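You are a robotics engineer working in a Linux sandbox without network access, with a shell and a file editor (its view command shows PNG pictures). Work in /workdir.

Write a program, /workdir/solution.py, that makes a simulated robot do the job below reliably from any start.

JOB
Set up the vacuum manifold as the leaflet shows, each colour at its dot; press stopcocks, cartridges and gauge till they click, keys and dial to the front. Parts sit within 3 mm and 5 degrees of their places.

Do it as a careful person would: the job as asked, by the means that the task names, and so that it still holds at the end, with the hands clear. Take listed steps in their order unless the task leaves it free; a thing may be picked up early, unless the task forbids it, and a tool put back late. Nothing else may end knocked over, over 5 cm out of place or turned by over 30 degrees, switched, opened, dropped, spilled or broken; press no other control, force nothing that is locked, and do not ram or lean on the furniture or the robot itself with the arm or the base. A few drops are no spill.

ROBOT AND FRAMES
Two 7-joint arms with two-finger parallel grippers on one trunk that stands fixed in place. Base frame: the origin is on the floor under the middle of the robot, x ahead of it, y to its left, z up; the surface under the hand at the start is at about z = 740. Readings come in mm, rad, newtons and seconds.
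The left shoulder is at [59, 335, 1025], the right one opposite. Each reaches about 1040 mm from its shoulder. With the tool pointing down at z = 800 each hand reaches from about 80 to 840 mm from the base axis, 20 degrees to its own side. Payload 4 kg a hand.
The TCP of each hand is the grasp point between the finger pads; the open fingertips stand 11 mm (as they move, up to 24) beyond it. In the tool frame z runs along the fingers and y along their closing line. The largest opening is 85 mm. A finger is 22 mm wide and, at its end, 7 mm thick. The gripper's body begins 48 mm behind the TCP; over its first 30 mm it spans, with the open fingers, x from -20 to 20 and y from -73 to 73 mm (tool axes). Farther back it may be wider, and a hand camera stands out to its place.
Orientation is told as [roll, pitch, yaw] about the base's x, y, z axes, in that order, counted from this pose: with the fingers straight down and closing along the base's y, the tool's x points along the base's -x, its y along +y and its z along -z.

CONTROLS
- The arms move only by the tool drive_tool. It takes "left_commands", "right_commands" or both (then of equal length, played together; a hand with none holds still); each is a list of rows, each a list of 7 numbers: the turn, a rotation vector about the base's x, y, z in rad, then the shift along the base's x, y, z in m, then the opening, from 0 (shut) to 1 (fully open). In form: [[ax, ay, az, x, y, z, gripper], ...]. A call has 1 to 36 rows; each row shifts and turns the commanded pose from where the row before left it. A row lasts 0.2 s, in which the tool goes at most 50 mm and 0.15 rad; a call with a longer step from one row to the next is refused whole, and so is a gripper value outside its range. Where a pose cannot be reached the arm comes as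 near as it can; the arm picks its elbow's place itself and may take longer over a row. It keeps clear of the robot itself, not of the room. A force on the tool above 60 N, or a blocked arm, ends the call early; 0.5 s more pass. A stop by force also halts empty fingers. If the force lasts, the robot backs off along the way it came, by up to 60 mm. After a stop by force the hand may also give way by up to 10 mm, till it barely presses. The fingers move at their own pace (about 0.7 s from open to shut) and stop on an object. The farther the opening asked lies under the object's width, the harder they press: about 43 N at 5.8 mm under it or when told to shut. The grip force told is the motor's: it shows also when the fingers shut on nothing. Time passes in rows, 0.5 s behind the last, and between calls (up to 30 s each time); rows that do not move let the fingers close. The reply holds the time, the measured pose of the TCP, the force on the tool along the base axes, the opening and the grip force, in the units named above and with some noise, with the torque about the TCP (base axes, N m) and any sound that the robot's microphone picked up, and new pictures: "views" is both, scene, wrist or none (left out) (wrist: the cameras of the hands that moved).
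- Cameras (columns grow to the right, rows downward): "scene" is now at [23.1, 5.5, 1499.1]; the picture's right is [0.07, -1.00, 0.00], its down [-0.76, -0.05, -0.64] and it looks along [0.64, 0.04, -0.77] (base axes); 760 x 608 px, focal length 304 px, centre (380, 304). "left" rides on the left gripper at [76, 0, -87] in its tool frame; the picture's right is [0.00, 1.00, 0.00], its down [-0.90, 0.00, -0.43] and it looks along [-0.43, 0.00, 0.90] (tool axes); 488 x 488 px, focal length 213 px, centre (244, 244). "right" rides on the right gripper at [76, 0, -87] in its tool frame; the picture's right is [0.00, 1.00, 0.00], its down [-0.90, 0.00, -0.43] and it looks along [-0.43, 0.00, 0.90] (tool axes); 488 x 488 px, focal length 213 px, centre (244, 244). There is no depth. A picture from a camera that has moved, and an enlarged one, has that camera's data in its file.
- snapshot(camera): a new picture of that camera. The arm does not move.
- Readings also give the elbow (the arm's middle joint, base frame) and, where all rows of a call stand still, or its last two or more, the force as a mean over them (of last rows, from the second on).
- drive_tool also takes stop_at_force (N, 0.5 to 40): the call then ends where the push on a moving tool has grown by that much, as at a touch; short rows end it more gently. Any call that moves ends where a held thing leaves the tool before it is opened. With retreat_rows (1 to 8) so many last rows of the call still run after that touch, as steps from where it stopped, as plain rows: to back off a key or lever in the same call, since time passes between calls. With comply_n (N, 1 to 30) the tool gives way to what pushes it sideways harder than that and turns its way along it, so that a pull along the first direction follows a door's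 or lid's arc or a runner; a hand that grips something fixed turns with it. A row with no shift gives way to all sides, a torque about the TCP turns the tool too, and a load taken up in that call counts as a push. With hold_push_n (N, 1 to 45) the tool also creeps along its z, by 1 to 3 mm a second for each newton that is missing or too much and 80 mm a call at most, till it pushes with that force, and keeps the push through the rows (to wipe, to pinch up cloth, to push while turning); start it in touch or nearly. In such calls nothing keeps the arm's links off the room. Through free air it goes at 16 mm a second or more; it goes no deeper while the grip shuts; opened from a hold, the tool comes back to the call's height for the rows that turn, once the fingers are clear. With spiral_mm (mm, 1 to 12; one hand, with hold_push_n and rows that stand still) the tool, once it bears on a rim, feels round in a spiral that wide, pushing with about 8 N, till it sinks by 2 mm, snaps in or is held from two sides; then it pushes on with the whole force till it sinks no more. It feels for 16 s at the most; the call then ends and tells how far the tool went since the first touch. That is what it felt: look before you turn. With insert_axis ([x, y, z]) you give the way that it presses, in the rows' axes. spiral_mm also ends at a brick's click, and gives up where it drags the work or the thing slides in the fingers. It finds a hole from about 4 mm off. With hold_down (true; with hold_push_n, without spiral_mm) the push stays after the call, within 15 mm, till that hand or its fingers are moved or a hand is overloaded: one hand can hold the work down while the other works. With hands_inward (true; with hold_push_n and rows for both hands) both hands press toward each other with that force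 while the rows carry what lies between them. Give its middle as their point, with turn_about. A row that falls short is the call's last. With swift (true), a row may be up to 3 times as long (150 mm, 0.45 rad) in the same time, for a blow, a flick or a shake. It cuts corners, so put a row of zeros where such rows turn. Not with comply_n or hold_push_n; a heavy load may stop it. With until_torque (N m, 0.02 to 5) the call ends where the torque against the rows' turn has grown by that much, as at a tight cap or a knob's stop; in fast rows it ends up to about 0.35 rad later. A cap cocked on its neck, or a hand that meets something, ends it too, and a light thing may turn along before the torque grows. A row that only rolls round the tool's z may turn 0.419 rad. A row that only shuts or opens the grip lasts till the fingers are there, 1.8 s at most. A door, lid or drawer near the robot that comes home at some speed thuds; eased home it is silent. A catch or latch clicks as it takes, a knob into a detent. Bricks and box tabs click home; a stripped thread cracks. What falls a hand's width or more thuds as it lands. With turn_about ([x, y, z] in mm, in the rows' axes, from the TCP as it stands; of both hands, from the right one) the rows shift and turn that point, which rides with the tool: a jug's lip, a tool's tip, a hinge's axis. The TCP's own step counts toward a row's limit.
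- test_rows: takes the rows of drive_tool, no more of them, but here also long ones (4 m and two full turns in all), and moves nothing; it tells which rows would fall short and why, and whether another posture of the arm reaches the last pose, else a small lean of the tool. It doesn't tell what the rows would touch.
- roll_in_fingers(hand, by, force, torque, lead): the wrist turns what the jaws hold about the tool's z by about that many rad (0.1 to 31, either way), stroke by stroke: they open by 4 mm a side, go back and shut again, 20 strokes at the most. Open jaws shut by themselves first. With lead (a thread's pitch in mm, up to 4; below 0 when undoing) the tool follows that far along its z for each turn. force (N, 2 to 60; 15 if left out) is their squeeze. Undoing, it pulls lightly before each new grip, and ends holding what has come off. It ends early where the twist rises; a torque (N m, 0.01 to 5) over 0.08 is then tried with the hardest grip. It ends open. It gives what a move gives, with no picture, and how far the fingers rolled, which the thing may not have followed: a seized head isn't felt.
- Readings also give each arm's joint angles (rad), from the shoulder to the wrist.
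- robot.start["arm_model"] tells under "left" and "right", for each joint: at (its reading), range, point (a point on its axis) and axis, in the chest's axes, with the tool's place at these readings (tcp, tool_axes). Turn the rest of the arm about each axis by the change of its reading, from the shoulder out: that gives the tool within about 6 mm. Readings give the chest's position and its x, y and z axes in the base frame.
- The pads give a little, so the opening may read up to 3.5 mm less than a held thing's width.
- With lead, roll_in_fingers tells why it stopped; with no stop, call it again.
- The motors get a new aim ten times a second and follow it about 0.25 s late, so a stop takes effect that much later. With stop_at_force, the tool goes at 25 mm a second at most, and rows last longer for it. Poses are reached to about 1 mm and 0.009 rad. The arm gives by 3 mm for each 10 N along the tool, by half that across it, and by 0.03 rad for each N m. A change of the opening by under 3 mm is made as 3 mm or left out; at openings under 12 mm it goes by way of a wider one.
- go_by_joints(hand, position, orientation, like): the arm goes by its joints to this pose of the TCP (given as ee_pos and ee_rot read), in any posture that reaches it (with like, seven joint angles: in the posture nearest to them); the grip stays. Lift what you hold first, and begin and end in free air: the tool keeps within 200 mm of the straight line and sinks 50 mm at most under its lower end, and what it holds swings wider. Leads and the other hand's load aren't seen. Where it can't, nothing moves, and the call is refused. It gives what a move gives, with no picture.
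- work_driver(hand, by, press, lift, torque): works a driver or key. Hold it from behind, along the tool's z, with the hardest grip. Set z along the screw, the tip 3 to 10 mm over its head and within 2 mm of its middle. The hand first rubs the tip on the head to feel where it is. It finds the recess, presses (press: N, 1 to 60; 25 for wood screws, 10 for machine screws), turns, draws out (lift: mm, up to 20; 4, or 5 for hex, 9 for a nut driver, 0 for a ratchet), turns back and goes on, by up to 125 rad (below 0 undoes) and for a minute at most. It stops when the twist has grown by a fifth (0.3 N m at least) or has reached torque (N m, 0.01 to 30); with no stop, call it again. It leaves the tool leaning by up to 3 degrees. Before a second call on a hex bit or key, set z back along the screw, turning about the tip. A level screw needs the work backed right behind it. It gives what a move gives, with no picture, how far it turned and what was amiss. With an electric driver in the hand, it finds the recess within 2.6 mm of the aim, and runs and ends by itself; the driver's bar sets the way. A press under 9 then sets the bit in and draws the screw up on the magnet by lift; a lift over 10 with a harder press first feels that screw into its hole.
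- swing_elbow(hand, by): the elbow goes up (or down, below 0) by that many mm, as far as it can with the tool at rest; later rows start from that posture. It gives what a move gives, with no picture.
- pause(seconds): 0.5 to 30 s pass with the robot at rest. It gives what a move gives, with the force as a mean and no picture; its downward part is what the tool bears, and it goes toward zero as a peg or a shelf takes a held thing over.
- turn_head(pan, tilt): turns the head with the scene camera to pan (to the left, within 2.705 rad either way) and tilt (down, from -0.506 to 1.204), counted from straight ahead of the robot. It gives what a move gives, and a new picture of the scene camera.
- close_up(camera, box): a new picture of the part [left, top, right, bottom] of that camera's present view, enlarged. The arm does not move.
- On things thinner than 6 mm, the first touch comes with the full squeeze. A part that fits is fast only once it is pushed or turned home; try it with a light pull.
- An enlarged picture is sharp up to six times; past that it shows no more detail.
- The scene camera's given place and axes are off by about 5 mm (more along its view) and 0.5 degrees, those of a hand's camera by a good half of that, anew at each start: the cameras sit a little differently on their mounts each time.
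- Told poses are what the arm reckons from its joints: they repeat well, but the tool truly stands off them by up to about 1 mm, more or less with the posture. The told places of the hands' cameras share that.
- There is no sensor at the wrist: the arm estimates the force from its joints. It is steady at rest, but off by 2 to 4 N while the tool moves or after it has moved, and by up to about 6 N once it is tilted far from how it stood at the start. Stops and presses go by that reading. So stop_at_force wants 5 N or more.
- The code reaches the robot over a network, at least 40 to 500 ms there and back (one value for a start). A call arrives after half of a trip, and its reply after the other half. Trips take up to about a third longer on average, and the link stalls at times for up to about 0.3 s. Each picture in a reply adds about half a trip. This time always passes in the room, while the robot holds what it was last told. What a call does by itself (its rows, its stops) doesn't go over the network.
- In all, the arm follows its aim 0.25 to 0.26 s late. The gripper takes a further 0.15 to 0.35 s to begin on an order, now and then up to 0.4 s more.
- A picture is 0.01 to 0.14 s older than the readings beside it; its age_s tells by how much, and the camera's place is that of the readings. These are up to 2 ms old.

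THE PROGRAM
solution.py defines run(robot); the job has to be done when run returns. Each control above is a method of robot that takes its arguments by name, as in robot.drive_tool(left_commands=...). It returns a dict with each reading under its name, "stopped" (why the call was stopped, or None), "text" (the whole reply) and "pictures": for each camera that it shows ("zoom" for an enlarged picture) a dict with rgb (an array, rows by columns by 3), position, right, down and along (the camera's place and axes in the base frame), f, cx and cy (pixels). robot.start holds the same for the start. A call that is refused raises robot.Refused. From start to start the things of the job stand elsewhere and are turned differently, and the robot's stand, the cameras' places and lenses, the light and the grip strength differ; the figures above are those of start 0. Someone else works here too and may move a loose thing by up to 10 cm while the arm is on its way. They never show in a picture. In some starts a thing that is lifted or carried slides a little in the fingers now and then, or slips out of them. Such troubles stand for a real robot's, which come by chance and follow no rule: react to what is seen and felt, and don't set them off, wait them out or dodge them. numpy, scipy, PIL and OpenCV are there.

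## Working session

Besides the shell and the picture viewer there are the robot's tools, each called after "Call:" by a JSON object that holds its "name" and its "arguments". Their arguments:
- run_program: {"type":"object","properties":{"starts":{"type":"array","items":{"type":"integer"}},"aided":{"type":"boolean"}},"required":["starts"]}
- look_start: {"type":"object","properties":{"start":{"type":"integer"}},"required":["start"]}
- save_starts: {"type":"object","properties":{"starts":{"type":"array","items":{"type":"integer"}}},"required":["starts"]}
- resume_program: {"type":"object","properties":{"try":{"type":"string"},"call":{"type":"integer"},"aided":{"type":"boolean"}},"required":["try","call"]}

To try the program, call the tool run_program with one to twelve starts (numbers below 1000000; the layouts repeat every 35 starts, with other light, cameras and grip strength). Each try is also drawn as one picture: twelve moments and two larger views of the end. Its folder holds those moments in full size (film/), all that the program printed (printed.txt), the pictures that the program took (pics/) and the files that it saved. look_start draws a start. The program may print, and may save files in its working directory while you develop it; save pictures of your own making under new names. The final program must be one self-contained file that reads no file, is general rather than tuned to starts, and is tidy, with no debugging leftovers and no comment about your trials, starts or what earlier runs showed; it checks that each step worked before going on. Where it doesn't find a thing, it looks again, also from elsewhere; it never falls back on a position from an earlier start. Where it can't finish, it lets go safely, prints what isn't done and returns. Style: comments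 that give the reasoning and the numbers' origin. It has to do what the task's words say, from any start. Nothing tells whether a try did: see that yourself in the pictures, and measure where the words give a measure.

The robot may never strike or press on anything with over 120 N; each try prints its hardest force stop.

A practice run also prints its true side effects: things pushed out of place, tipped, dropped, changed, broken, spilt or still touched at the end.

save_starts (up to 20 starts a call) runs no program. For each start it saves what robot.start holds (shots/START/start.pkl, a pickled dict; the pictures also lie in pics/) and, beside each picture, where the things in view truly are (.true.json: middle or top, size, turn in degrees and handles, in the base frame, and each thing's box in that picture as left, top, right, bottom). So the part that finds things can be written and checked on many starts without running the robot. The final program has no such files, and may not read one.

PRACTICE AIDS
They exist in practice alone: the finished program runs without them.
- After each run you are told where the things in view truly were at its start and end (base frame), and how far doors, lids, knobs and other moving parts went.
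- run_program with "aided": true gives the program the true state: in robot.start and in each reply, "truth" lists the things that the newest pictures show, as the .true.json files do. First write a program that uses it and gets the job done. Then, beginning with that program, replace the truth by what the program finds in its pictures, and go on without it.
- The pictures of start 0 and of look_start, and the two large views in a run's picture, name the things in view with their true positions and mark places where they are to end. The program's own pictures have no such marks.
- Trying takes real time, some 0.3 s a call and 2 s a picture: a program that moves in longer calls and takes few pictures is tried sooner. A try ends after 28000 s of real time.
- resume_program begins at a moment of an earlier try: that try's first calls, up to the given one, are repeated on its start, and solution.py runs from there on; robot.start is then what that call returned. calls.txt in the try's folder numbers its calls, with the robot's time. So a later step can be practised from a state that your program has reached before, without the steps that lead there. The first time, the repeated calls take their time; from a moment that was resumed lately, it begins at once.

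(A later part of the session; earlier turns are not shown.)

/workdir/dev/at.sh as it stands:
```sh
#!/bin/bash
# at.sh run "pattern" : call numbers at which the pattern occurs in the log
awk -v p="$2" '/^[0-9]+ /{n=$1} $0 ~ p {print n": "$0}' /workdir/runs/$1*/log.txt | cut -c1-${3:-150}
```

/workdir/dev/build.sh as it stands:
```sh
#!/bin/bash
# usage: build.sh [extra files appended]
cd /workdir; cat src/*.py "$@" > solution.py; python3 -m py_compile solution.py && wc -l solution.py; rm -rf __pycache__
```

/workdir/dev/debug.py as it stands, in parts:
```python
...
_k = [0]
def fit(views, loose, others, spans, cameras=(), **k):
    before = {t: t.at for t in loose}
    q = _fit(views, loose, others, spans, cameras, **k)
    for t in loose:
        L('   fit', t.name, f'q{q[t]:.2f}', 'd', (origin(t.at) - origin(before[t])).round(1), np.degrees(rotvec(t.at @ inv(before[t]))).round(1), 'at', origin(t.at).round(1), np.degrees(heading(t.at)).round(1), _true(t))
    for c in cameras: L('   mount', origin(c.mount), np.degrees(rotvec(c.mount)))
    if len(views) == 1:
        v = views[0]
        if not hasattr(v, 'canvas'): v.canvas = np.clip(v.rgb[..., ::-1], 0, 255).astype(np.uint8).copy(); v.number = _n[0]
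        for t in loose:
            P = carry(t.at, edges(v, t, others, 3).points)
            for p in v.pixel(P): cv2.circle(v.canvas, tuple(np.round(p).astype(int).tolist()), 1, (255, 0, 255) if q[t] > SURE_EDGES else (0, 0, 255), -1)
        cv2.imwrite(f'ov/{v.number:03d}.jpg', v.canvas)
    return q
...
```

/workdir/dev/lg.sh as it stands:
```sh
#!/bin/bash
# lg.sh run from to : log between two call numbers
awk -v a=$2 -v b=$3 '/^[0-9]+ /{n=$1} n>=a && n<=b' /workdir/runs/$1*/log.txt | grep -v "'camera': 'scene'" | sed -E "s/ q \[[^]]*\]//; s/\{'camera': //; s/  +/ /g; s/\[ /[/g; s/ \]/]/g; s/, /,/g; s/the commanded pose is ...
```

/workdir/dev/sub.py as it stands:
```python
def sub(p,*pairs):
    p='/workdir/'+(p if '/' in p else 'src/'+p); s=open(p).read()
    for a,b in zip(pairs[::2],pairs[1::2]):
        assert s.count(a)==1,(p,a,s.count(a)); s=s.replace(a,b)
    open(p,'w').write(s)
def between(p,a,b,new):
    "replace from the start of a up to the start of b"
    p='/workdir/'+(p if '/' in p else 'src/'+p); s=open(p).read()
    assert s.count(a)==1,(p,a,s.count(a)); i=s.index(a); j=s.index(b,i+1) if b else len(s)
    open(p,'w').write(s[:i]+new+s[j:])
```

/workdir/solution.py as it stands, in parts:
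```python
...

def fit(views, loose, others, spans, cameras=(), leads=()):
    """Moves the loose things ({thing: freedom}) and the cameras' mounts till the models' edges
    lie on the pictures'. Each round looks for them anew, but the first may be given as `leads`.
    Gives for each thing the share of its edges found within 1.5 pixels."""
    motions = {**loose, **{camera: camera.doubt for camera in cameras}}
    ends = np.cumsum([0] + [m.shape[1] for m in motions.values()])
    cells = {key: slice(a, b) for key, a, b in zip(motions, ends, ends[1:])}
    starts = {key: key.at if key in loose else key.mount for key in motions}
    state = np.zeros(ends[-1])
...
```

Call:
{"name": "run_program", "arguments": {"starts": [3,8,9,17], "aided": true}}

```text
start 3: the program ran to its end; ended at 84 s after 25 calls; force stops 0; side effects: none; picture: runs/024_start3/film.png
truly, at the start (base frame, mm): manifold base middle [662.0, 209.0, 759.0], turned -94.0 degrees; red catch vial middle [782.0, 310.0, 766.0], turned 153.0 degrees; yellow catch vial middle [792.0, -15.0, 766.0], turned 132.0 degrees; green catch vial middle [691.0, -290.0, 766.0], turned 162.0 degrees; blue catch vial middle [800.0, 367.0, 766.0], turned 141.0 degrees; black catch vial middle [557.0, 299.0, 766.0], turned -99.0 degrees; glass chamber middle [471.0, 540.0, 775.0], turned -123.0 degrees; manifold top plate middle [628.0, 524.0, 754.0], turned -84.0 degrees; red luer stopcock middle [540.0, 11.0, 765.0], turned -88.0 degrees; red silica cartridge middle [678.0, -219.0, 780.0], turned -82.0 degrees; yellow luer stopcock middle [543.0, -73.0, 765.0], turned -88.0 degrees; yellow silica cartridge middle [667.0, -136.0, 780.0], turned -82.0 degrees; green luer stopcock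 middle [538.0, 53.0, 765.0], turned -88.0 degrees; green silica cartridge middle [661.0, -94.0, 780.0], turned -82.0 degrees; blue luer stopcock middle [544.0, -115.0, 765.0], turned -88.0 degrees; blue silica cartridge middle [655.0, -52.0, 780.0], turned -82.0 degrees
truly, at the end (base frame, mm): manifold base middle [662.0, 209.0, 759.0], turned -94.0 degrees; red catch vial middle [782.0, 310.0, 766.0], turned 153.0 degrees; yellow catch vial middle [792.0, -15.0, 766.0], turned 132.0 degrees; green catch vial middle [691.0, -290.0, 766.0], turned 162.0 degrees; blue catch vial middle [800.0, 367.0, 766.0], turned 141.0 degrees; black catch vial middle [557.0, 299.0, 766.0], turned -99.0 degrees; glass chamber middle [471.0, 540.0, 775.0], turned -123.0 degrees; manifold top plate middle [628.0, 524.0, 754.0], turned -84.0 degrees; red luer stopcock middle [540.0, 11.0, 765.0], turned -88.0 degrees; red silica cartridge middle [678.0, -219.0, 780.0], turned -82.0 degrees; yellow luer stopcock middle [543.0, -73.0, 765.0], turned -88.0 degrees; yellow silica cartridge middle [667.0, -136.0, 780.0], turned -82.0 degrees; green luer stopcock middle [538.0, 53.0, 765.0], turned -88.0 degrees; green silica cartridge middle [661.0, -94.0, 780.0], turned -82.0 degrees; blue luer stopcock middle [544.0, -115.0, 765.0], turned -88.0 degrees; blue silica cartridge middle [655.0, -52.0, 780.0], turned -82.0 degrees
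Traceback (most recent call last):
  File "solution.py", line 1865, in run
    try: _run(robot)
         ~~~~^^^^^^^
  File "solution.py", line 1774, in run
    job.work()
    ~~~~~~~~^^
  File "solution.py", line 1764, in work
    self.prepare()
    ~~~~~~~~~~~~^^
  File "solution.py", line 1415, in prepare
    if not any(room.calibrate() for _ in range(3)):
           ~~~^^^^^^^^^^^^^^^^^^^^^^^^^^^^^^^^^^^^
  File "solution.py", line 1415, in <genexpr>
    if not any(room.calibrate() for _ in range(3)):
               ~~~~~~~~~~~~~~^^
  File "solution.py", line 1852, in g
    r = f(self, *a, **k)
  File "solution.py", line 1384, in calibrate
    return len(leads) >= len(views) - 1 and fit(
                                            ~~~^
TypeError: fit() takes from 4 to 5 positional arguments but 6 were given

start 8: the program ran to its end; ended at 78 s after 25 calls; force stops 0; side effects: none; picture: runs/024_start8/film.png
truly, at the start (base frame, mm): manifold base middle [454.0, 194.0, 759.0], turned 169.0 degrees; red catch vial middle [730.0, 114.0, 766.0], turned 107.0 degrees; yellow catch vial middle [702.0, 152.0, 766.0], turned 110.0 degrees; green catch vial middle [692.0, 290.0, 766.0], turned 169.0 degrees; blue catch vial middle [677.0, 18.0, 766.0], turned -108.0 degrees; black catch vial middle [713.0, -34.0, 766.0], turned -150.0 degrees; glass chamber middle [441.0, 464.0, 775.0], turned -53.0 degrees; manifold top plate middle [687.0, 598.0, 754.0], turned 123.0 degrees; red luer stopcock middle [411.0, -62.0, 765.0], turned -80.0 degrees; red silica cartridge middle [571.0, -139.0, 780.0], turned -75.0 degrees; yellow luer stopcock middle [426.0, -145.0, 765.0], turned -80.0 degrees; yellow silica cartridge middle [549.0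, -58.0, 780.0], turned -75.0 degrees; green luer stopcock middle [403.0, -21.0, 765.0], turned -80.0 degrees; green silica cartridge middle [538.0, -17.0, 780.0], turned -75.0 degrees; blue luer stopcock middle [434.0, -186.0, 765.0], turned -80.0 degrees; blue silica cartridge middle [528.0, 24.0, 780.0], turned -75.0 degrees
truly, at the end (base frame, mm): manifold base middle [454.0, 194.0, 759.0], turned 169.0 degrees; red catch vial middle [730.0, 114.0, 766.0], turned 107.0 degrees; yellow catch vial middle [702.0, 152.0, 766.0], turned 110.0 degrees; green catch vial middle [692.0, 290.0, 766.0], turned 169.0 degrees; blue catch vial middle [677.0, 18.0, 766.0], turned -108.0 degrees; black catch vial middle [713.0, -34.0, 766.0], turned -150.0 degrees; glass chamber middle [441.0, 464.0, 775.0], turned -53.0 degrees; manifold top plate middle [687.0, 598.0, 754.0], turned 123.0 degrees; red luer stopcock middle [411.0, -62.0, 765.0], turned -80.0 degrees; red silica cartridge middle [571.0, -139.0, 780.0], turned -75.0 degrees; yellow luer stopcock middle [426.0, -145.0, 765.0], turned -80.0 degrees; yellow silica cartridge middle [549.0, -58.0, 780.0], turned -75.0 degrees; green luer stopcock middle [403.0, -21.0, 765.0], turned -80.0 degrees; green silica cartridge middle [538.0, -17.0, 780.0], turned -75.0 degrees; blue luer stopcock middle [434.0, -186.0, 765.0], turned -80.0 degrees; blue silica cartridge middle [528.0, 24.0, 780.0], turned -75.0 degrees
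Traceback (most recent call last):
  File "solution.py", line 1865, in run
    try: _run(robot)
         ~~~~^^^^^^^
  File "solution.py", line 1774, in run
    job.work()
    ~~~~~~~~^^
  File "solution.py", line 1764, in work
    self.prepare()
    ~~~~~~~~~~~~^^
  File "solution.py", line 1415, in prepare
    if not any(room.calibrate() for _ in range(3)):
           ~~~^^^^^^^^^^^^^^^^^^^^^^^^^^^^^^^^^^^^
  File "solution.py", line 1415, in <genexpr>
    if not any(room.calibrate() for _ in range(3)):
               ~~~~~~~~~~~~~~^^
  File "solution.py", line 1852, in g
    r = f(self, *a, **k)
  File "solution.py", line 1384, in calibrate
    return len(leads) >= len(views) - 1 and fit(
                                            ~~~^
TypeError: fit() takes from 4 to 5 positional arguments but 6 were given

start 9: the program ran to its end; ended at 82 s after 26 calls; force stops 0; side effects: none; picture: runs/024_start9/film.png
truly, at the start (base frame, mm): manifold base middle [646.0, 90.0, 759.0], turned -96.0 degrees; red catch vial middle [779.0, 24.0, 766.0], turned -148.0 degrees; yellow catch vial middle [784.0, -63.0, 766.0], turned -72.0 degrees; green catch vial middle [491.0, 120.0, 766.0], turned -46.0 degrees; blue catch vial middle [774.0, 186.0, 766.0], turned -152.0 degrees; black catch vial middle [758.0, 95.0, 766.0], turned 158.0 degrees; glass chamber middle [571.0, 412.0, 775.0], turned -66.0 degrees; manifold top plate middle [849.0, 309.0, 754.0], turned -86.0 degrees; red luer stopcock middle [565.0, -165.0, 765.0], turned -77.0 degrees; red silica cartridge middle [680.0, -345.0, 780.0], turned -90.0 degrees; yellow luer stopcock middle [584.0, -247.0, 765.0], turned -77.0 degrees; yellow silica cartridge middle [681.0,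 -261.0, 780.0], turned -90.0 degrees; green luer stopcock middle [556.0, -124.0, 765.0], turned -77.0 degrees; green silica cartridge middle [681.0, -219.0, 780.0], turned -90.0 degrees; blue luer stopcock middle [593.0, -288.0, 765.0], turned -77.0 degrees; blue silica cartridge middle [681.0, -177.0, 780.0], turned -90.0 degrees
truly, at the end (base frame, mm): manifold base middle [646.0, 90.0, 759.0], turned -96.0 degrees; red catch vial middle [779.0, 24.0, 766.0], turned -148.0 degrees; yellow catch vial middle [784.0, -63.0, 766.0], turned -72.0 degrees; green catch vial middle [491.0, 120.0, 766.0], turned -46.0 degrees; blue catch vial middle [774.0, 186.0, 766.0], turned -152.0 degrees; black catch vial middle [758.0, 95.0, 766.0], turned 158.0 degrees; glass chamber middle [571.0, 412.0, 775.0], turned -66.0 degrees; manifold top plate middle [849.0, 309.0, 754.0], turned -86.0 degrees; red luer stopcock middle [565.0, -165.0, 765.0], turned -77.0 degrees; red silica cartridge middle [680.0, -345.0, 780.0], turned -90.0 degrees; yellow luer stopcock middle [584.0, -247.0, 765.0], turned -77.0 degrees; yellow silica cartridge middle [681.0, -261.0, 780.0], turned -90.0 degrees; green luer stopcock middle [556.0, -124.0, 765.0], turned -77.0 degrees; green silica cartridge middle [681.0, -219.0, 780.0], turned -90.0 degrees; blue luer stopcock middle [593.0, -288.0, 765.0], turned -77.0 degrees; blue silica cartridge middle [681.0, -177.0, 780.0], turned -90.0 degrees
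Traceback (most recent call last):
  File "solution.py", line 1865, in run
    try: _run(robot)
         ~~~~^^^^^^^
  File "solution.py", line 1774, in run
    job.work()
    ~~~~~~~~^^
  File "solution.py", line 1764, in work
    self.prepare()
    ~~~~~~~~~~~~^^
  File "solution.py", line 1415, in prepare
    if not any(room.calibrate() for _ in range(3)):
           ~~~^^^^^^^^^^^^^^^^^^^^^^^^^^^^^^^^^^^^
  File "solution.py", line 1415, in <genexpr>
    if not any(room.calibrate() for _ in range(3)):
               ~~~~~~~~~~~~~~^^
  File "solution.py", line 1852, in g
    r = f(self, *a, **k)
  File "solution.py", line 1384, in calibrate
    return len(leads) >= len(views) - 1 and fit(
                                            ~~~^
TypeError: fit() takes from 4 to 5 positional arguments but 6 were given

start 17: the program ran to its end; ended at 94 s after 27 calls; force stops 0; side effects: none; picture: runs/024_start17/film.png
truly, at the start (base frame, mm): manifold base middle [422.0, 64.0, 759.0], turned 170.0 degrees; red catch vial middle [453.0, -73.0, 766.0], turned 100.0 degrees; yellow catch vial middle [522.0, 209.0, 766.0], turned 73.0 degrees; green catch vial middle [801.0, -222.0, 766.0], turned -88.0 degrees; blue catch vial middle [660.0, 229.0, 766.0], turned -127.0 degrees; black catch vial middle [733.0, 113.0, 766.0], turned -151.0 degrees; glass chamber middle [411.0, 285.0, 775.0], turned 89.0 degrees; manifold top plate middle [676.0, 422.0, 754.0], turned 22.0 degrees; red luer stopcock middle [531.0, -128.0, 765.0], turned -85.0 degrees; red silica cartridge middle [623.0, -272.0, 780.0], turned -90.0 degrees; yellow luer stopcock middle [538.0, -212.0, 765.0], turned -85.0 degrees; yellow silica cartridge middle [623.0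, -188.0, 780.0], turned -90.0 degrees; green luer stopcock middle [527.0, -86.0, 765.0], turned -85.0 degrees; green silica cartridge middle [623.0, -146.0, 780.0], turned -90.0 degrees; blue luer stopcock middle [542.0, -253.0, 765.0], turned -85.0 degrees; blue silica cartridge middle [623.0, -104.0, 780.0], turned -90.0 degrees
truly, at the end (base frame, mm): manifold base middle [422.0, 64.0, 759.0], turned 170.0 degrees; red catch vial middle [453.0, -73.0, 766.0], turned 100.0 degrees; yellow catch vial middle [522.0, 209.0, 766.0], turned 73.0 degrees; green catch vial middle [801.0, -222.0, 766.0], turned -88.0 degrees; blue catch vial middle [660.0, 229.0, 766.0], turned -127.0 degrees; black catch vial middle [733.0, 113.0, 766.0], turned -151.0 degrees; glass chamber middle [411.0, 285.0, 775.0], turned 89.0 degrees; manifold top plate middle [676.0, 422.0, 754.0], turned 22.0 degrees; red luer stopcock middle [531.0, -128.0, 765.0], turned -85.0 degrees; red silica cartridge middle [623.0, -272.0, 780.0], turned -90.0 degrees; yellow luer stopcock middle [538.0, -212.0, 765.0], turned -85.0 degrees; yellow silica cartridge middle [623.0, -188.0, 780.0], turned -90.0 degrees; green luer stopcock middle [527.0, -86.0, 765.0], turned -85.0 degrees; green silica cartridge middle [623.0, -146.0, 780.0], turned -90.0 degrees; blue luer stopcock middle [542.0, -253.0, 765.0], turned -85.0 degrees; blue silica cartridge middle [623.0, -104.0, 780.0], turned -90.0 degrees
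Traceback (most recent call last):
  File "solution.py", line 1865, in run
    try: _run(robot)
         ~~~~^^^^^^^
  File "solution.py", line 1774, in run
    job.work()
    ~~~~~~~~^^
  File "solution.py", line 1764, in work
    self.prepare()
    ~~~~~~~~~~~~^^
  File "solution.py", line 1415, in prepare
    if not any(room.calibrate() for _ in range(3)):
           ~~~^^^^^^^^^^^^^^^^^^^^^^^^^^^^^^^^^^^^
  File "solution.py", line 1415, in <genexpr>
    if not any(room.calibrate() for _ in range(3)):
               ~~~~~~~~~~~~~~^^
  File "solution.py", line 1852, in g
    r = f(self, *a, **k)
  File "solution.py", line 1384, in calibrate
    return len(leads) >= len(views) - 1 and fit(
                                            ~~~^
TypeError: fit() takes from 4 to 5 positional arguments but 6 were given
```

```bash
cd /workdir; python3 - <<'EOF'
exec(open('/workdir/dev/sub.py').read())
sub('dev/debug.py','cameras=(), **k):','cameras=(), leads=()):','spans, cameras, **k)','spans, cameras, leads)')
EOF
rm -rf runs/024_*; dev/build.sh dev/debug.py; python3 -m pyflakes solution.py 2>/dev/null | head
```

```text
1866 solution.py
```

Call:
{"name": "run_program", "arguments": {"starts": [8], "aided": true}}

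```text
start 8: the program ran to its end; ended at 1049 s after 578 calls; force stops 0; side effects: none; picture: runs/025_start8/film.png
truly, at the start (base frame, mm): manifold base middle [454.0, 194.0, 759.0], turned 169.0 degrees; red catch vial middle [730.0, 114.0, 766.0], turned 107.0 degrees; yellow catch vial middle [702.0, 152.0, 766.0], turned 110.0 degrees; green catch vial middle [692.0, 290.0, 766.0], turned 169.0 degrees; blue catch vial middle [677.0, 18.0, 766.0], turned -108.0 degrees; black catch vial middle [713.0, -34.0, 766.0], turned -150.0 degrees; glass chamber middle [441.0, 464.0, 775.0], turned -53.0 degrees; manifold top plate middle [687.0, 598.0, 754.0], turned 123.0 degrees; red luer stopcock middle [411.0, -62.0, 765.0], turned -80.0 degrees; red silica cartridge middle [571.0, -139.0, 780.0], turned -75.0 degrees; yellow luer stopcock middle [426.0, -145.0, 765.0], turned -80.0 degrees; yellow silica cartridge middle [549.0, -58.0, 780.0], turned -75.0 degrees; green luer stopcock middle [403.0, -21.0, 765.0], turned -80.0 degrees; green silica cartridge middle [538.0, -17.0, 780.0], turned -75.0 degrees; blue luer stopcock middle [434.0, -186.0, 765.0], turned -80.0 degrees; blue silica cartridge middle [528.0, 24.0, 780.0], turned -75.0 degrees
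truly, at the end (base frame, mm): manifold base middle [454.0, 194.0, 759.0], turned 169.0 degrees; glass chamber middle [464.0, 192.0, 789.0], turned -11.0 degrees; manifold top plate middle [464.0, 192.0, 833.0], turned 169.0 degrees; red luer stopcock middle [551.0, 181.0, 854.0], turned 170.0 degrees; red silica cartridge middle [550.0, 176.0, 895.0], turned -111.0 degrees; yellow luer stopcock middle [518.0, 187.0, 854.0], turned 169.0 degrees; yellow silica cartridge middle [517.0, 182.0, 894.0], turned 98.0 degrees; green luer stopcock middle [484.0, 194.0, 854.0], turned 170.0 degrees; green silica cartridge middle [483.0, 189.0, 894.0], turned -147.0 degrees; blue luer stopcock middle [452.0, 200.0, 854.0], turned 151.0 degrees; blue silica cartridge middle [450.0, 195.0, 894.0], turned -97.0 degrees; black luer stopcock middle [417.0, 207.0, 854.0], turned 170.0 degrees; black silica cartridge middle [417.0, 202.0, 894.0], turned 77.0 degrees; vacuum gauge middle [375.0, 210.0, 871.0], turned 170.0 degrees; stopcock block middle [426.0, -119.0, 748.0], turned -80.0 degrees; cartridge block middle [549.0, -58.0, 748.0], turned -75.0 degrees
```

```bash
cd /workdir; a=$(dev/at.sh 025_start8 "install blue stopcock" | cut -d: -f1); b=$(dev/at.sh 025_start8 "install gauge" | cut -d: -f1); dev/lg.sh 025_start8 $a $b | grep -vE "fit (rack|plate)|== plan" | cut -c1-150
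```

```text
319 close_up 'left','box': [160,150,322,312]}
 search plate 21 0.30 [465.5 192.2 819.]
 fit black stopcock q0.86 d [-0.2 0.2 0.4] [0.4 -0.3 1.9] at [415.1 201.6 838.4] 171.6 
 check True
== install blue stopcock cpu71
== pick blue stopcock cpu71
 plan right cost 5.7 width (13.6,21) lean 0 relay
320 t608 l drive 15 [-35.8 353. 86.6] at [379.8,560.3,1000.0] F [1.1,1.9,-1.9] w 18.5 0.1
321 t613 r drive 20 [67.9 192. -175.4] at [488.5,-138.2,824.0] F [-0.1,-1.3,0.6] w 20.8 0.1
322 snapshot 'right'}
 fit blue stopcock q0.75 d [-4.4 -1. 0.] [0. 0. -0.2] at [439. -188. 748.5] -79.1 | err [0.1 -3. -0.5] yaw 1 tilt 0/0
 search blue stopcock 121 0.28 [441.4 -186. 748.5]
 fit blue stopcock q0.75 d [-2.4 -2. 0.] [0. 0. -0.3] at [439. -188. 748.5] -79.2 | err [0.1 -3. -0.5] yaw 1 tilt 0/0
 fit blue stopcock q0.75 d [0. 0. 0.] [0. 0. 0.] at [439. -188. 748.5] -79.1 | err [0.1 -3. -0.5] yaw 1 tilt 0/0
 fit blue stopcock q0.56 d [0.1 0.1 0.] [0. 0. -0.] at [439.1 -188. 748.5] -99.1 | err [0.1 -1.2 -0.5] yaw -19 tilt 0/0
 plan right cost 5.7 width (13.6,21) lean 0 relay
323 t621 r drive 34 [-49.5 -49.8 -7.1] at [438.5,-187.1,816.7] F [0.3,-1.3,0.8] w 20.8 0.1
324 close_up 'right','box': [151,178,313,340]}
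 fit blue stopcock q0.82 d [-1.6 3.3 0.] [0. 0. -0.2] at [437.4 -184.8 748.5] -79.3 | err [-1.5 0.3 -0.5] yaw 1 tilt 0/0
325 t622 r drive 1 [-1.1 2.3 0.2] at [438.2,-185.9,817.6] F [0.0,-1.9,0.0] w 20.8 0.1
326 t623 r drive 1 [-0.8 1.1 -0.7] at [436.8,-184.0,816.9] F [0.0,-1.7,0.9] w 20.8 0.0
327 t624 r drive 1 [0.6 -0.8 0.] at [438.1,-185.3,816.3] F [0.2,-0.9,0.9] w 20.8 0.1
328 t625 r drive 4 [0. 0. -17.5] at [437.5,-185.3,798.8] F [0.4,-1.0,2.5] w 20.8 0.1
329 t626 r drive 1 [0. 0. 0.] at [437.4,-185.3,799.1] F [0.5,-1.1,2.7] w 13.7 39.9
330 close_up 'right','box': [149,188,311,350]}
 fit blue stopcock q0.82 d [-1.1 0. 0.] [-0. -0. 1.1] at [436.2 -184.7 748.5] -78.2 | err [-1.7 0.2 -0.5] yaw 2 tilt 0/1
331 t628 r drive 3 [0. 0. 12.] at [438.1,-185.2,811.0] F [0.6,-1.9,0.8] w 13.7 39.4
 plan right cost 3.0 width (13.6,21) lean 0 relay
== approach right cpu73
332 t634 r drive 25 [-26.6 156.4 10.2] at [411.0,-29.2,821.0] F [-0.3,-1.9,1.9] w 13.7 39.9
333 close_up 'right','box': [148,171,310,333]}
 search rack 21 0.06 [429.3 -118.5 740.]
== feel right cpu73
 rim [408.6 -27.9 806.1]
334 t635 r drive 1 [-2.4 1.3 0.] at [408.1,-27.2,821.6] F [-0.3,-1.4,0.9] w 13.7 40.0
335 t636 r drive 1 [0.5 -0.7 -0.6] at [408.6,-28.8,820.5] F [0.0,-1.1,0.9] w 13.7 39.8
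336 t639 r drive 13 [0. 0. -26.4] at [408.9,-28.7,806.3] F [0.3,-0.9,1.1] w 13.7 40.2 stopped in row 10 (right hand): the force on the tool changed by
 rim [407.6 -22.5 806.3]
337 t640 r drive 2 [0. 0. 4.] at [408.9,-28.8,809.9] F [1.2,-1.4,0.8] w 13.7 39.5
338 close_up 'right','box': [146,174,308,336]}
 search rack 21 0.06 [425.8 -118.5 740.]
 fit blue stopcock q0.76 d [0.1 -1.3 0.] [0. -0.2 0.6] at [409.5 -28.8 759.1] -168.4 | err [0.5 0.1 -0.9] yaw 2 tilt 0/0
 fit blue stopcock q0.77 d [0.1 -1.3 0.] [0. -0.2 0.5] at [409.5 -28.8 759.1] -168.4 | err [0.5 0.1 -0.9] yaw 2 tilt 0/0
 fit blue stopcock q0.75 d [0.3 -1.3 0.] [0.1 -0.7 1.2] at [409.8 -28.7 759.1] -167.8 | err [0.5 0.1 -0.9] yaw 2 tilt 1/0
== enter right cpu73
 rim [407.9 -21. 806.3]
339 t641 r drive 1 [-1. 7.8 -0.6] at [408.3,-20.7,810.1] F [0.4,-1.0,0.8] w 13.7 40.3
340 t644 r drive 13 [0. 0. -22.8] at [408.1,-20.5,798.9] F [0.4,-0.6,2.3] w 13.7 39.7 stopped in row 10 (right hand): the force on the tool changed by
341 t645 r drive 1 [0. 0. 0.] at [408.2,-20.5,798.8] F [0.5,-0.5,2.0] w 21.6 0.0
342 t646 r drive 2 [0. 0. 20.9] at [408.2,-20.5,820.3] F [1.1,-0.8,0.2] w 21.6 0.1
== pick blue stopcock cpu73
 plan left cost 3.0 width (13.6,18.5) lean 0 direct
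343 t650 r drive 15 [11.8 -309.5 179.7] at [419.6,-330.0,998.9] F [0.2,1.0,1.4] w 21.6 0.0
344 t655 l drive 25 [27.5 -576.3 -175.4] at [407.5,-17.0,824.4] F [-0.8,0.9,-0.5] w 18.5 0.0
345 snapshot 'left'}
 fit blue stopcock q0.91 d [-1.4 1.7 0.] [0. 0. -1.1] at [407. -19.4 748.5] -169.7 | err [-0.9 1.5 -0.5] yaw 0 tilt 0/0
 fit blue stopcock q0.91 d [-0. -0. 0.] [0. 0. -0.] at [406.9 -19.4 748.5] -169.8 | err [-0.9 1.5 -0.5] yaw 0 tilt 0/0
 fit blue stopcock q0.91 d [-0. -0. 0.] [0. 0. -0.] at [406.9 -19.4 748.5] -169.8 | err [-0.9 1.5 -0.5] yaw 0 tilt 0/0
 plan left cost 3.0 width (13.6,18.5) lean 0 direct
346 t657 l drive 5 [-0.6 -2.4 -7.5] at [406.1,-18.7,816.3] F [0.8,1.2,-0.7] w 18.5 0.0
347 close_up 'left','box': [156,178,318,340]}
 fit blue stopcock q0.93 d [0.6 -0.4 0.] [0. 0. 0.3] at [407.6 -19.8 748.5] -169.5 | err [-0.4 1.1 -0.5] yaw 0 tilt 0/0
348 t658 l drive 1 [1.5 -1.1 0.6] at [408.2,-20.1,817.2] F [1.1,0.8,0.0] w 18.5 0.0
349 t659 l drive 1 [-0.6 0.3 -0.3] at [407.9,-19.3,817.1] F [-0.5,0.2,-0.8] w 18.5 0.1
350 t661 l drive 7 [0. 0. -32.1] at [407.7,-19.8,784.4] F [-0.1,2.5,-0.9] w 18.5 0.1
351 t663 l drive 1 [0. 0. 0.] at [407.8,-19.8,784.8] F [-0.1,2.6,-0.8] w 13.7 39.6
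352 close_up 'left','box': [156,206,318,368]}
 fit blue stopcock q0.80 d [-0.8 0.2 0.] [0. -0. -0.3] at [407. -19.6 748.5] -169.8 | err [-0.9 1.4 -0.5] yaw 1 tilt 0/0
353 t664 l drive 3 [0. 0. 12.] at [407.7,-19.5,797.2] F [0.7,0.7,-1.2] w 13.7 39.4
 plan left cost 3.0 width (13.6,18.5) lean 0 direct
== approach left cpu74
354 t668 l drive 15 [40.8 209. 112.3] at [448.9,189.8,909.6] F [0.2,0.4,-1.5] w 13.7 39.5
355 close_up 'left','box': [160,185,322,347]}
== feel left cpu74
 rim [447.4 189.3 881.3]
356 t669 l drive 1 [-1.5 -0.5 0.] at [446.9,189.6,909.5] F [-0.3,0.3,-2.6] w 13.7 40.3
357 t672 l drive 16 [0. 0. -40.2] at [447.1,189.2,880.8] F [1.5,1.1,-0.8] w 13.7 40.1 stopped in row 13 (left hand): the force on the tool changed by 
 rim [448.4 194.7 880.8]
358 t673 l drive 2 [0. 0. 4.] at [447.2,189.1,884.7] F [0.3,1.2,-2.9] w 13.7 39.7
359 close_up 'left','box': [160,191,322,353]}
 fit blue stopcock q0.72 d [-0.6 -0.8 -0.] [0.1 -0. -0.1] at [445.9 188.6 848.9] 169.4 | err [-3.2 1.6 -0.1] yaw 19 tilt 0/0
 fit blue stopcock q0.74 d [-0.6 -0.8 -0.] [0. -0. -0.1] at [445.9 188.6 848.9] 169.4 | err [-3.2 1.6 -0.2] yaw 19 tilt 0/0
 fit blue stopcock q0.74 d [-0.6 -0.9 -0.] [-0.2 0. 0.] at [445.9 188.5 848.9] 169.5 | err [-3.2 1.6 -0.2] yaw 20 tilt 0/0
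== enter left cpu74
 rim [449. 195.5 880.8]
360 t675 l drive 1 [1.8 6.4 -0.9] at [448.7,195.5,883.7] F [0.1,0.6,-1.9] w 13.7 39.7
361 t677 l drive 12 [0. 0. -21.9] at [448.8,195.8,874.6] F [0.1,1.5,0.3] w 13.7 39.8 stopped in row 9 (left hand): the force on the tool changed by as
== press cpu74
362 t678 l drive 2 [0. 0.1 -3.] at [449.1,195.7,874.6] F [-0.9,2.5,5.9] w 13.7 39.6
363 t679 l drive 2 [-0.3 0.3 -3.] at [448.9,195.8,874.5] F [-0.7,2.0,11.5] w 13.7 39.5
364 t680 l drive 2 [-0.2 0.2 -3.] at [449.0,195.9,874.4] F [-2.1,3.0,17.3] w 13.7 39.8
365 t681 l drive 2 [-0.4 0.3 -3.] at [448.9,196.1,873.2] F [-3.7,3.4,24.1] w 13.7 40.3 heard: snap
366 t682 l drive 2 [1.1 -0.7 10.6] at [449.0,196.1,873.2] F [0.1,1.2,0.1] w 13.7 40.0
367 t684 l drive 1 [0. 0. 0.] at [449.0,196.1,873.2] F [0.1,1.0,-0.3] w 18.1 0.0
368 t685 l drive 4 [0. 0. 36.2] at [448.8,196.1,909.1] F [-0.2,0.7,-2.7] w 18.1 0.2
== check blue stopcock cpu74
369 t690 l drive 19 [-0.2 4. 4.9] at [448.6,200.7,913.9] F [0.0,0.7,-1.8] w 18.1 0.2
370 close_up 'left','box': [160,150,322,312]}
 search plate 21 0.29 [462.3 190.7 819.]
 fit blue stopcock q0.78 d [0.1 0. 0.8] [0.8 -0.3 -4.4] at [449. 195.2 838.8] 165.3 | err [-1.8 0.8 0.8] yaw 14 tilt 1/0
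 check True
== install gauge cpu75
== pick gauge cpu75
 plan right cost 0.8 width (16,24) lean 15 direct
```

```bash
cd /workdir; wc -l src/*.py dev/*.py; cat src/a_geometry.py src/b_models.py
```

```text
   219 src/a_geometry.py
   175 src/b_models.py
   314 src/c_vision.py
   193 src/d_plan.py
   182 src/e_hand.py
   302 src/f_room.py
   392 src/g_job.py
    48 dev/base0.py
    28 dev/base1.py
    29 dev/bench.py
    16 dev/data.py
    89 dev/debug.py
    25 dev/dimfit.py
    63 dev/dims.py
    33 dev/dims2.py
   111 dev/eng0.py
    15 dev/gaugepos.py
    20 dev/layouts.py
    29 dev/lib.py
    18 dev/meas.py
    16 dev/mont.py
     8 dev/ov.py
    20 dev/presses.py
    39 dev/rackdims.py
    21 dev/slides.py
    10 dev/sub.py
    12 dev/t1.py
    42 dev/t2.py
    26 dev/t3.py
    14 dev/t4.py
    21 dev/tcal.py
    13 dev/tkey.py
    34 dev/tplan.py
    19 dev/tstock.py
  2596 total
import itertools
from collections import namedtuple
from functools import lru_cache

import cv2
import numpy as np
from scipy.optimize import linear_sum_assignment
from scipy.spatial.transform import Rotation

# ------------------------------------------------------------------ geometry
# Lengths are in mm; a pose is a 4 x 4 matrix, or a stack of them.

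X, Y, Z = np.eye(3)
rad = np.radians


def pose(shift=(0, 0, 0), turn=(0, 0, 0)):
    """The pose with this origin and this rotation vector."""
    shift, turn = np.broadcast_arrays(np.asarray(shift, float), np.asarray(turn, float))
    out = np.zeros(shift.shape[:-1] + (4, 4))
    rotation = Rotation.from_rotvec(turn.reshape(-1, 3).copy()).as_matrix()
    out[..., :3, :3] = rotation.reshape(shift.shape + (3,))
    out[..., :3, 3] = shift
    out[..., 3, 3] = 1
    return out


def spin(angle, axis=Z):
    return pose(turn=np.multiply.outer(angle, axis))


def origin(at):
    return at[..., :3, 3]


def rotvec(at):
    return Rotation.from_matrix(at[..., :3, :3]).as_rotvec()


def heading(at):
    return np.arctan2(at[..., 1, 0], at[..., 0, 0])


def attitude(at):
    """The pose's rotation alone."""
    return pose(-origin(at)) @ at


def tilt(at):
    return np.arccos(np.clip(at[..., 2, 2], -1, 1))


def carry(at, points):
    return np.asarray(points, float) @ at[..., :3, :3].swapaxes(-1, -2) + (
        origin(at) if at.ndim == 2 else origin(at)[..., None, :])


def raised(at, height):
    return pose(np.multiply.outer(height, Z)) @ at


def norm(v):
    return np.linalg.norm(v, axis=-1)


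def unit(v):
    return v / np.maximum(norm(v), 1e-12)[..., None]


def dot(a, b):
    return (a * b).sum(-1)


def wrapped(angle):
    return (angle + np.pi) % (2 * np.pi) - np.pi


def circle(count):
    return np.arange(count) * 2 * np.pi / count


inv = np.linalg.inv

# Paints as they look on a level surface once the table is balanced to its own value.
PAINTS = {
    'table': (150, 140, 115), 'red': (180, 45, 40), 'yellow': (195, 155, 25),
    'green': (50, 125, 70), 'blue': (45, 80, 150), 'black': (38, 38, 38),
    'white': (205, 203, 195), 'slate': (62, 66, 72), 'grey': (120, 132, 130),
    'glass': (120, 142, 146), 'frost': (135, 138, 128), 'brass': (150, 110, 25),
    'hole': (70, 70, 68), 'hand': (45, 44, 42), 'any': (128, 128, 128)}
PAINT = {name: i for i, name in enumerate(PAINTS)}
RGB = np.array(list(PAINTS.values()), float)


class Shape:
    """A union of boxes and cylinders (along their own z), each with a paint."""

    def __init__(self, at, half, round_, paint):
        self.at, self.half, self.round, self.paint = at, half, round_, paint

    def __add__(self, other):
        return Shape(*(np.concatenate(pair) for pair in zip(self.fields(), other.fields())))

    def __getitem__(self, which):
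        return Shape(*(field[which] for field in self.fields()))

    def fields(self):
        return self.at, self.half, self.round, self.paint

    def moved(self, by):
        return Shape(by @ self.at, self.half, self.round, self.paint)

    def corners(self):
        """For each solid 32 points whose hull it fills."""
        a = np.arange(0.5, 32) * np.pi / 8
        drum = np.c_[np.cos(a), np.sin(a), np.repeat((-1, 1), 16)]
        unit_solids = np.where(self.round[:, None, None], drum, np.sign(drum))
        return carry(self.at, unit_solids * self.half[:, None])

    def distance(self, points):
        """Signed distance of each solid (rows) from each point (columns)."""
        q = abs((points - origin(self.at)[:, None]) @ self.at[:, :3, :3])
        radial = np.hypot(q[self.round, :, 0], q[self.round, :, 1])
        q[self.round, :, 0], q[self.round, :, 1] = radial, -np.inf
        q -= self.half[:, None]
        return norm(np.maximum(q, 0)) + np.minimum(q.max(-1), 0)

    def cast(self, eye, rays):
        """Depth, paint and expected colour of what each ray meets first."""
        axes = self.at[:, :3, :3]
        start = (eye - origin(self.at))[:, None] @ axes
        way = rays @ axes + 1e-12
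        a, b = (-self.half[:, None] - start) / way, (self.half[:, None] - start) / way
        enter, leave = np.minimum(a, b), np.maximum(a, b)
        s, w = start[self.round, :, :2], way[self.round, :, :2]
        middle = -dot(s, w) / dot(w, w)
        chord = middle ** 2 - (dot(s, s) - self.half[self.round, :1] ** 2) / dot(w, w)
        root = np.sqrt(np.maximum(chord, 0))
        enter[self.round, :, :2] = np.where(chord > 0, middle - root, np.inf)[..., None]
        leave[self.round, :, :2] = (middle + root)[..., None]
        depth = enter.max(-1)
        depth[(depth > leave.min(-1)) | (depth < 0)] = np.inf
        glass = self.paint == PAINT['glass']
        opaque = np.where(glass[:, None], np.inf, depth)
        ray, first = np.arange(len(rays)), opaque.argmin(0)
        hit = np.isfinite(opaque[first, ray])
        face = enter[first, ray].argmax(-1)
        # The light comes from above: upright faces are about 30 % darker.
        level = abs(axes[first, 2, face]) * (~self.round[first] | (face == 2))
        colour = np.where(hit[:, None], RGB[self.paint[first]] * (0.7 + 0.3 * level)[:, None],
                          RGB[PAINT['table']])
        # Each pane lets about two thirds of what is behind it through.
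        panes = (depth[glass] < opaque[first, ray]).sum(0)
        colour += (1 - 0.67 ** panes)[:, None] * (RGB[PAINT['glass']] - colour)
        paint = np.where(hit, self.paint[first], np.where(panes, PAINT['glass'], PAINT['table']))
        return np.where(hit, opaque[first, ray], depth.min(0)), paint, colour

    def outline(self, eye, step):
        """Points about `step` apart on all edges and silhouettes, their directions, and the
        radius with which the surface curves away from each."""
        points, ways, curves = [], [], []
        for at, half, round_, _ in zip(*self.fields()):
            lines = []
            if round_:
                count = int(np.clip(2 * np.pi * half[0] / step, 16, 90))
                a = circle(count)
                for z in (1, -1) if half[2] > 0.3 else (1,):
                    points.append(carry(at, np.c_[np.cos(a), np.sin(a), z + 0 * a] * half))
                    ways.append(np.c_[-np.sin(a), np.cos(a), 0 * a] @ at[:3, :3].T)
                    curves += [0] * count
                ex, ey, _ = (eye - origin(at)) @ at[:3, :3]
                wide = np.arccos(min(1, half[0] / max(np.hypot(ex, ey), 1e-9)))
                for a in np.arctan2(ey, ex) + np.array([wide, -wide]):
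                    lines.append((np.array([np.cos(a), np.sin(a), 0]), 2))
            else:
                for axis, a, b in itertools.product(range(3), (1, -1), (1, -1)):
                    lines.append((np.roll([0, a, b], axis), axis))
            for middle, axis in lines:
                count = int(min(2 * half[axis] / step, 60))
                along = np.linspace(-1, 1, 2 * count + 1)[1::2] * max(half[axis] - 1, 0)
                points.append(carry(at, middle * half + np.outer(along, np.eye(3)[axis])))
                ways.append(np.tile(at[:3, axis], (count, 1)))
                curves += [half[0] * round_] * count
        return np.vstack(points), np.vstack(ways), np.array(curves)

    def skin(self, step):
        """Points about `step` apart all over the surface."""
        points = []
        for at, half, round_, _ in zip(*self.fields()):
            ticks = [np.linspace(-1, 1, int(np.ceil(2 * h / step)) + 1) for h in half]
            q = np.stack(np.meshgrid(*ticks), -1).reshape(-1, 3)
            q = q[abs(q).max(1) == 1]
            if round_:
                q[:, :2] = unit(q[:, :2]) * abs(q[:, :2]).max(1, keepdims=True)
            points.append(carry(at, q * half))
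        return np.vstack(points)


def box(xs, ys, zs, paint, round_=False):
    span = np.array([xs, ys, zs], float)
    return Shape(pose(span.mean(1))[None], np.ptp(span, axis=1)[None] / 2,
                 np.array([round_]), np.array([PAINT[paint]]))


def rod(radius, zs, paint, x=0, y=0):
    return box((x - radius, x + radius), (y - radius, y + radius), zs, paint, round_=True)


def disc(radius, z, paint, x=0, y=0):
    return rod(radius, (z - 0.1, z + 0.05), paint, x, y)


def both(half):
    return -half, half


def union(shapes):
    return sum(shapes, box((0, 0), (0, 0), (0, 0), 'any')[:0])


# -------------------------------------------------------------------- things
# All sizes were measured on the parts. Each part has its origin under its middle (or at its
# tip), z up, and its front (dots, key, dial) toward -y.

TABLE_Z = 740
COLOURS = ('red', 'yellow', 'green', 'blue', 'black')     # the leaflet's order, from the left
STATION = {colour: -88.2 + 34 * i for i, colour in enumerate(COLOURS)}
GAUGE_STATION = 90
RACK_TOP = 15.5
# The racks by their lengths: the holes for stopcocks and gauge, and those for cartridges.
SLOTS = {273: [*(-100.2 + 42 * np.arange(5)), 111.8], 242: -84.0 + 42 * np.arange(5)}
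# How far a part goes into its seat: the height at which a miss stops it.
ENTRY = {'vial': 18, 'chamber': 7, 'plate': 5, 'stopcock': 7, 'gauge': 8.5, 'cartridge': 7}
PUSH_FITS = {'stopcock': 1.2, 'gauge': 1.2, 'cartridge': 3.3}   # how proud each stands till it clicks
ROUND = ('vial', 'cartridge')
LEAFLET_LEAN = rad(25)


def base_shape():
    shapes = [box(both(135), both(55), (0, 14), 'slate'),
              box(both(107.5), both(23.5), (14, 21), 'black'),
              box((-104.3, 66), both(15), (21, 39), 'white'),
              box((135, 155), (16, 24), (3, 11), 'any')]
    for colour, x in STATION.items():
        shapes += [disc(9.2, 39, 'hole', x), disc(7.9, 14.3, 'white', x, -42),
                   disc(6, 14.4, colour, x, -42)]
    return union(shapes)


def chamber_shape():
    # The rim shows about three times as strongly as a wall, so it counts as two more panes.
    return union(wall for zs in ((0, 70), (69.8, 70), (69.8, 70)) for side in (1, -1) for wall in (
        box(both(113), (24 * side, 29 * side), zs, 'glass'),
        box((108 * side, 113 * side), both(24), zs, 'glass')))


def plate_shape():
    shapes = [box(both(113), both(29), (5, 17), 'white'), box(both(107), both(23), (0, 5), 'any'),
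              rod(8.6, (17, 28), 'brass', GAUGE_STATION), disc(6, 28, 'any', GAUGE_STATION)]
    for colour, x in STATION.items():
        shapes += [rod(6.5, (17, 26), colour, x), disc(4.5, 26, 'any', x),
                   disc(4.8, 17.2, colour, x, -20.6)]
    return union(shapes)


def vial_shape(colour):
    # The thick round glass scatters what is behind it, so it looks frosted.
    return union([rod(9, (0, 27.9), 'frost'), rod(9.1, (27.9, 45.7), colour), rod(9, (45.7, 52), 'frost')])


def stopcock_shape(colour):
    return union([rod(2.9, (0, 7), 'any'), rod(6.8, (7, 23), 'white'),
                  rod(6.8, (23, 31.9), colour), disc(4.5, 31.9, 'any'),
                  box(both(2), (-16.7, -9.9), (9.3, 24.8), colour),
                  box(both(2), (-9.9, -6), (13.2, 19.8), 'any')])


def cartridge_shape(colour):
    return union([rod(2.9, (0, 7), 'any'), rod(7.5, (7, 22), 'white'), rod(7.5, (22, 36), 'frost'),
                  rod(7.8, (36, 52), colour), rod(7.5, (52, 59), 'frost'),
                  rod(10.5, (59, 62), colour), disc(6, 62, 'frost')])


def gauge_shape():
    facing_front = pose((0, 0, 43.6), (np.pi / 2, 0, 0))
    case = rod(22, both(8), 'black') + disc(20, 8, 'white')
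    return union([rod(4.8, (0, 8.5), 'any'), rod(8.2, (8.5, 16.5), 'brass'),
                  rod(3.7, (16.5, 22), 'any'), case.moved(facing_front)])


def rack_shape(length):
    return union([box(both(length / 2), both(24.6), (0, RACK_TOP), 'grey')]
                 + [disc(3.8, RACK_TOP, 'hole', x) for x in SLOTS[length][:5]])


def leaflet_shape():
    # An A3 board that leans back; only its white margin is of one colour.
    margin = [box(both(211), (0, 3), (0, 10), 'white')] + [
        box((202 * side, 211 * side), (0, 3), (10, 120), 'white') for side in (1, -1)]
    print_ = box(both(202), (0, 3), (10, 120), 'any') + box(both(211), (0, 3), (120, 298), 'any')
    return union(margin + [print_]).moved(spin(-LEAFLET_LEAN, X))


def finger_reach(width):
    """How far the fingertips stand beyond the TCP: they swing on 57.5 mm links."""
    return np.sqrt(57.5 ** 2 - (width / 2 - 5.5) ** 2) - 33


def fingers_shape(width):
    tip, gap = finger_reach(width), width / 2
    return union(part for side in (1, -1) for part in (
        box(both(11), (side * gap, side * (gap + 7.5)), (tip - 38, tip), 'hand'),
        box(both(7), (side * (gap + 7.5), side * (gap + 14)), (tip - 45, tip - 6.5), 'hand')))


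def wrist_shape(width):
    """The hand behind the fingers: knuckles, links, body, plug, camera, wrist."""
    tip, gap = finger_reach(width), width / 2
    knuckles = [box(both(19.5), (side * gap, side * (gap + 34)), (-60, tip - 40), 'hand')
                for side in (1, -1)]
    return union(knuckles + [
        box(both(20), both(73), (-90, tip - 62), 'hand'), rod(38, (-130, -78), 'hand'),
        box((-56, -30), both(22), (-128, -79), 'hand'), box((62, 102), both(17), (-122, -92), 'hand'),
        box((0, 100), both(46), (-190, -130), 'hand'), rod(47, (-350, -130), 'hand')])


class Thing:
    """Something in the room. While it is not `found`, `at` is where it was last."""

    def __init__(self, kind, shape, colour=None, at=None):
        self.kind, self.shape, self.colour = kind, shape, colour
        self.name = f'{colour} {kind}' if colour else kind
        self.found, self.at = at is not None, np.eye(4) if at is None else at
        self.host = None        # what it stands in, if it is not loose
        self.home = None        # the rack's slot that it came from

    def copy(self, shape=None):
        """A stand-in to try poses with."""
        other = Thing(self.kind, shape or self.shape, self.colour, self.at)
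        other.host = self.host
        return other

    @property
    def known(self):
        return self.found and (self.host is None or self.host.known)

    @property
    def placed(self):
        return self.shape.moved(self.at)

    @property
    def middle(self):
        corners = self.shape.corners().reshape(-1, 3)
        return carry(self.at, (corners.min(0) + corners.max(0)) / 2)

    @property
    def size(self):
        return np.ptp(self.shape.corners().reshape(-1, 3), axis=0).max()

    @property
    def height(self):
        return self.shape.corners()[..., 2].max()

    @property
    def root(self):
        return self.host.root if self.host else self

    def rests_on(self, other):
        return self is other or (self.host is not None and self.host.rests_on(other))


class Seat:
    """A place for a part: a pose in a host's frame, or on the table if there is no host.
    `turns` is the number of equally good ways round."""

    def __init__(self, host, local, turns=1, clicks=False):
        self.host, self.local, self.turns, self.clicks = host, local, turns, clicks

    @property
    def at(self):
        return self.host.at @ self.local if self.host else self.local

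    @property
    def frame(self):
        """What the seat is measured by: its host, unless that is small or of glass."""
        return self.host.host if self.host and self.host.kind in ('chamber', 'stopcock') else self.host

    @property
    def poses(self):
        return self.at @ spin(circle(self.turns))

    def nearest(self, at):
        """The way round that is closest to this pose."""
        return min(self.poses, key=lambda goal: norm(rotvec(inv(goal) @ at)))
```

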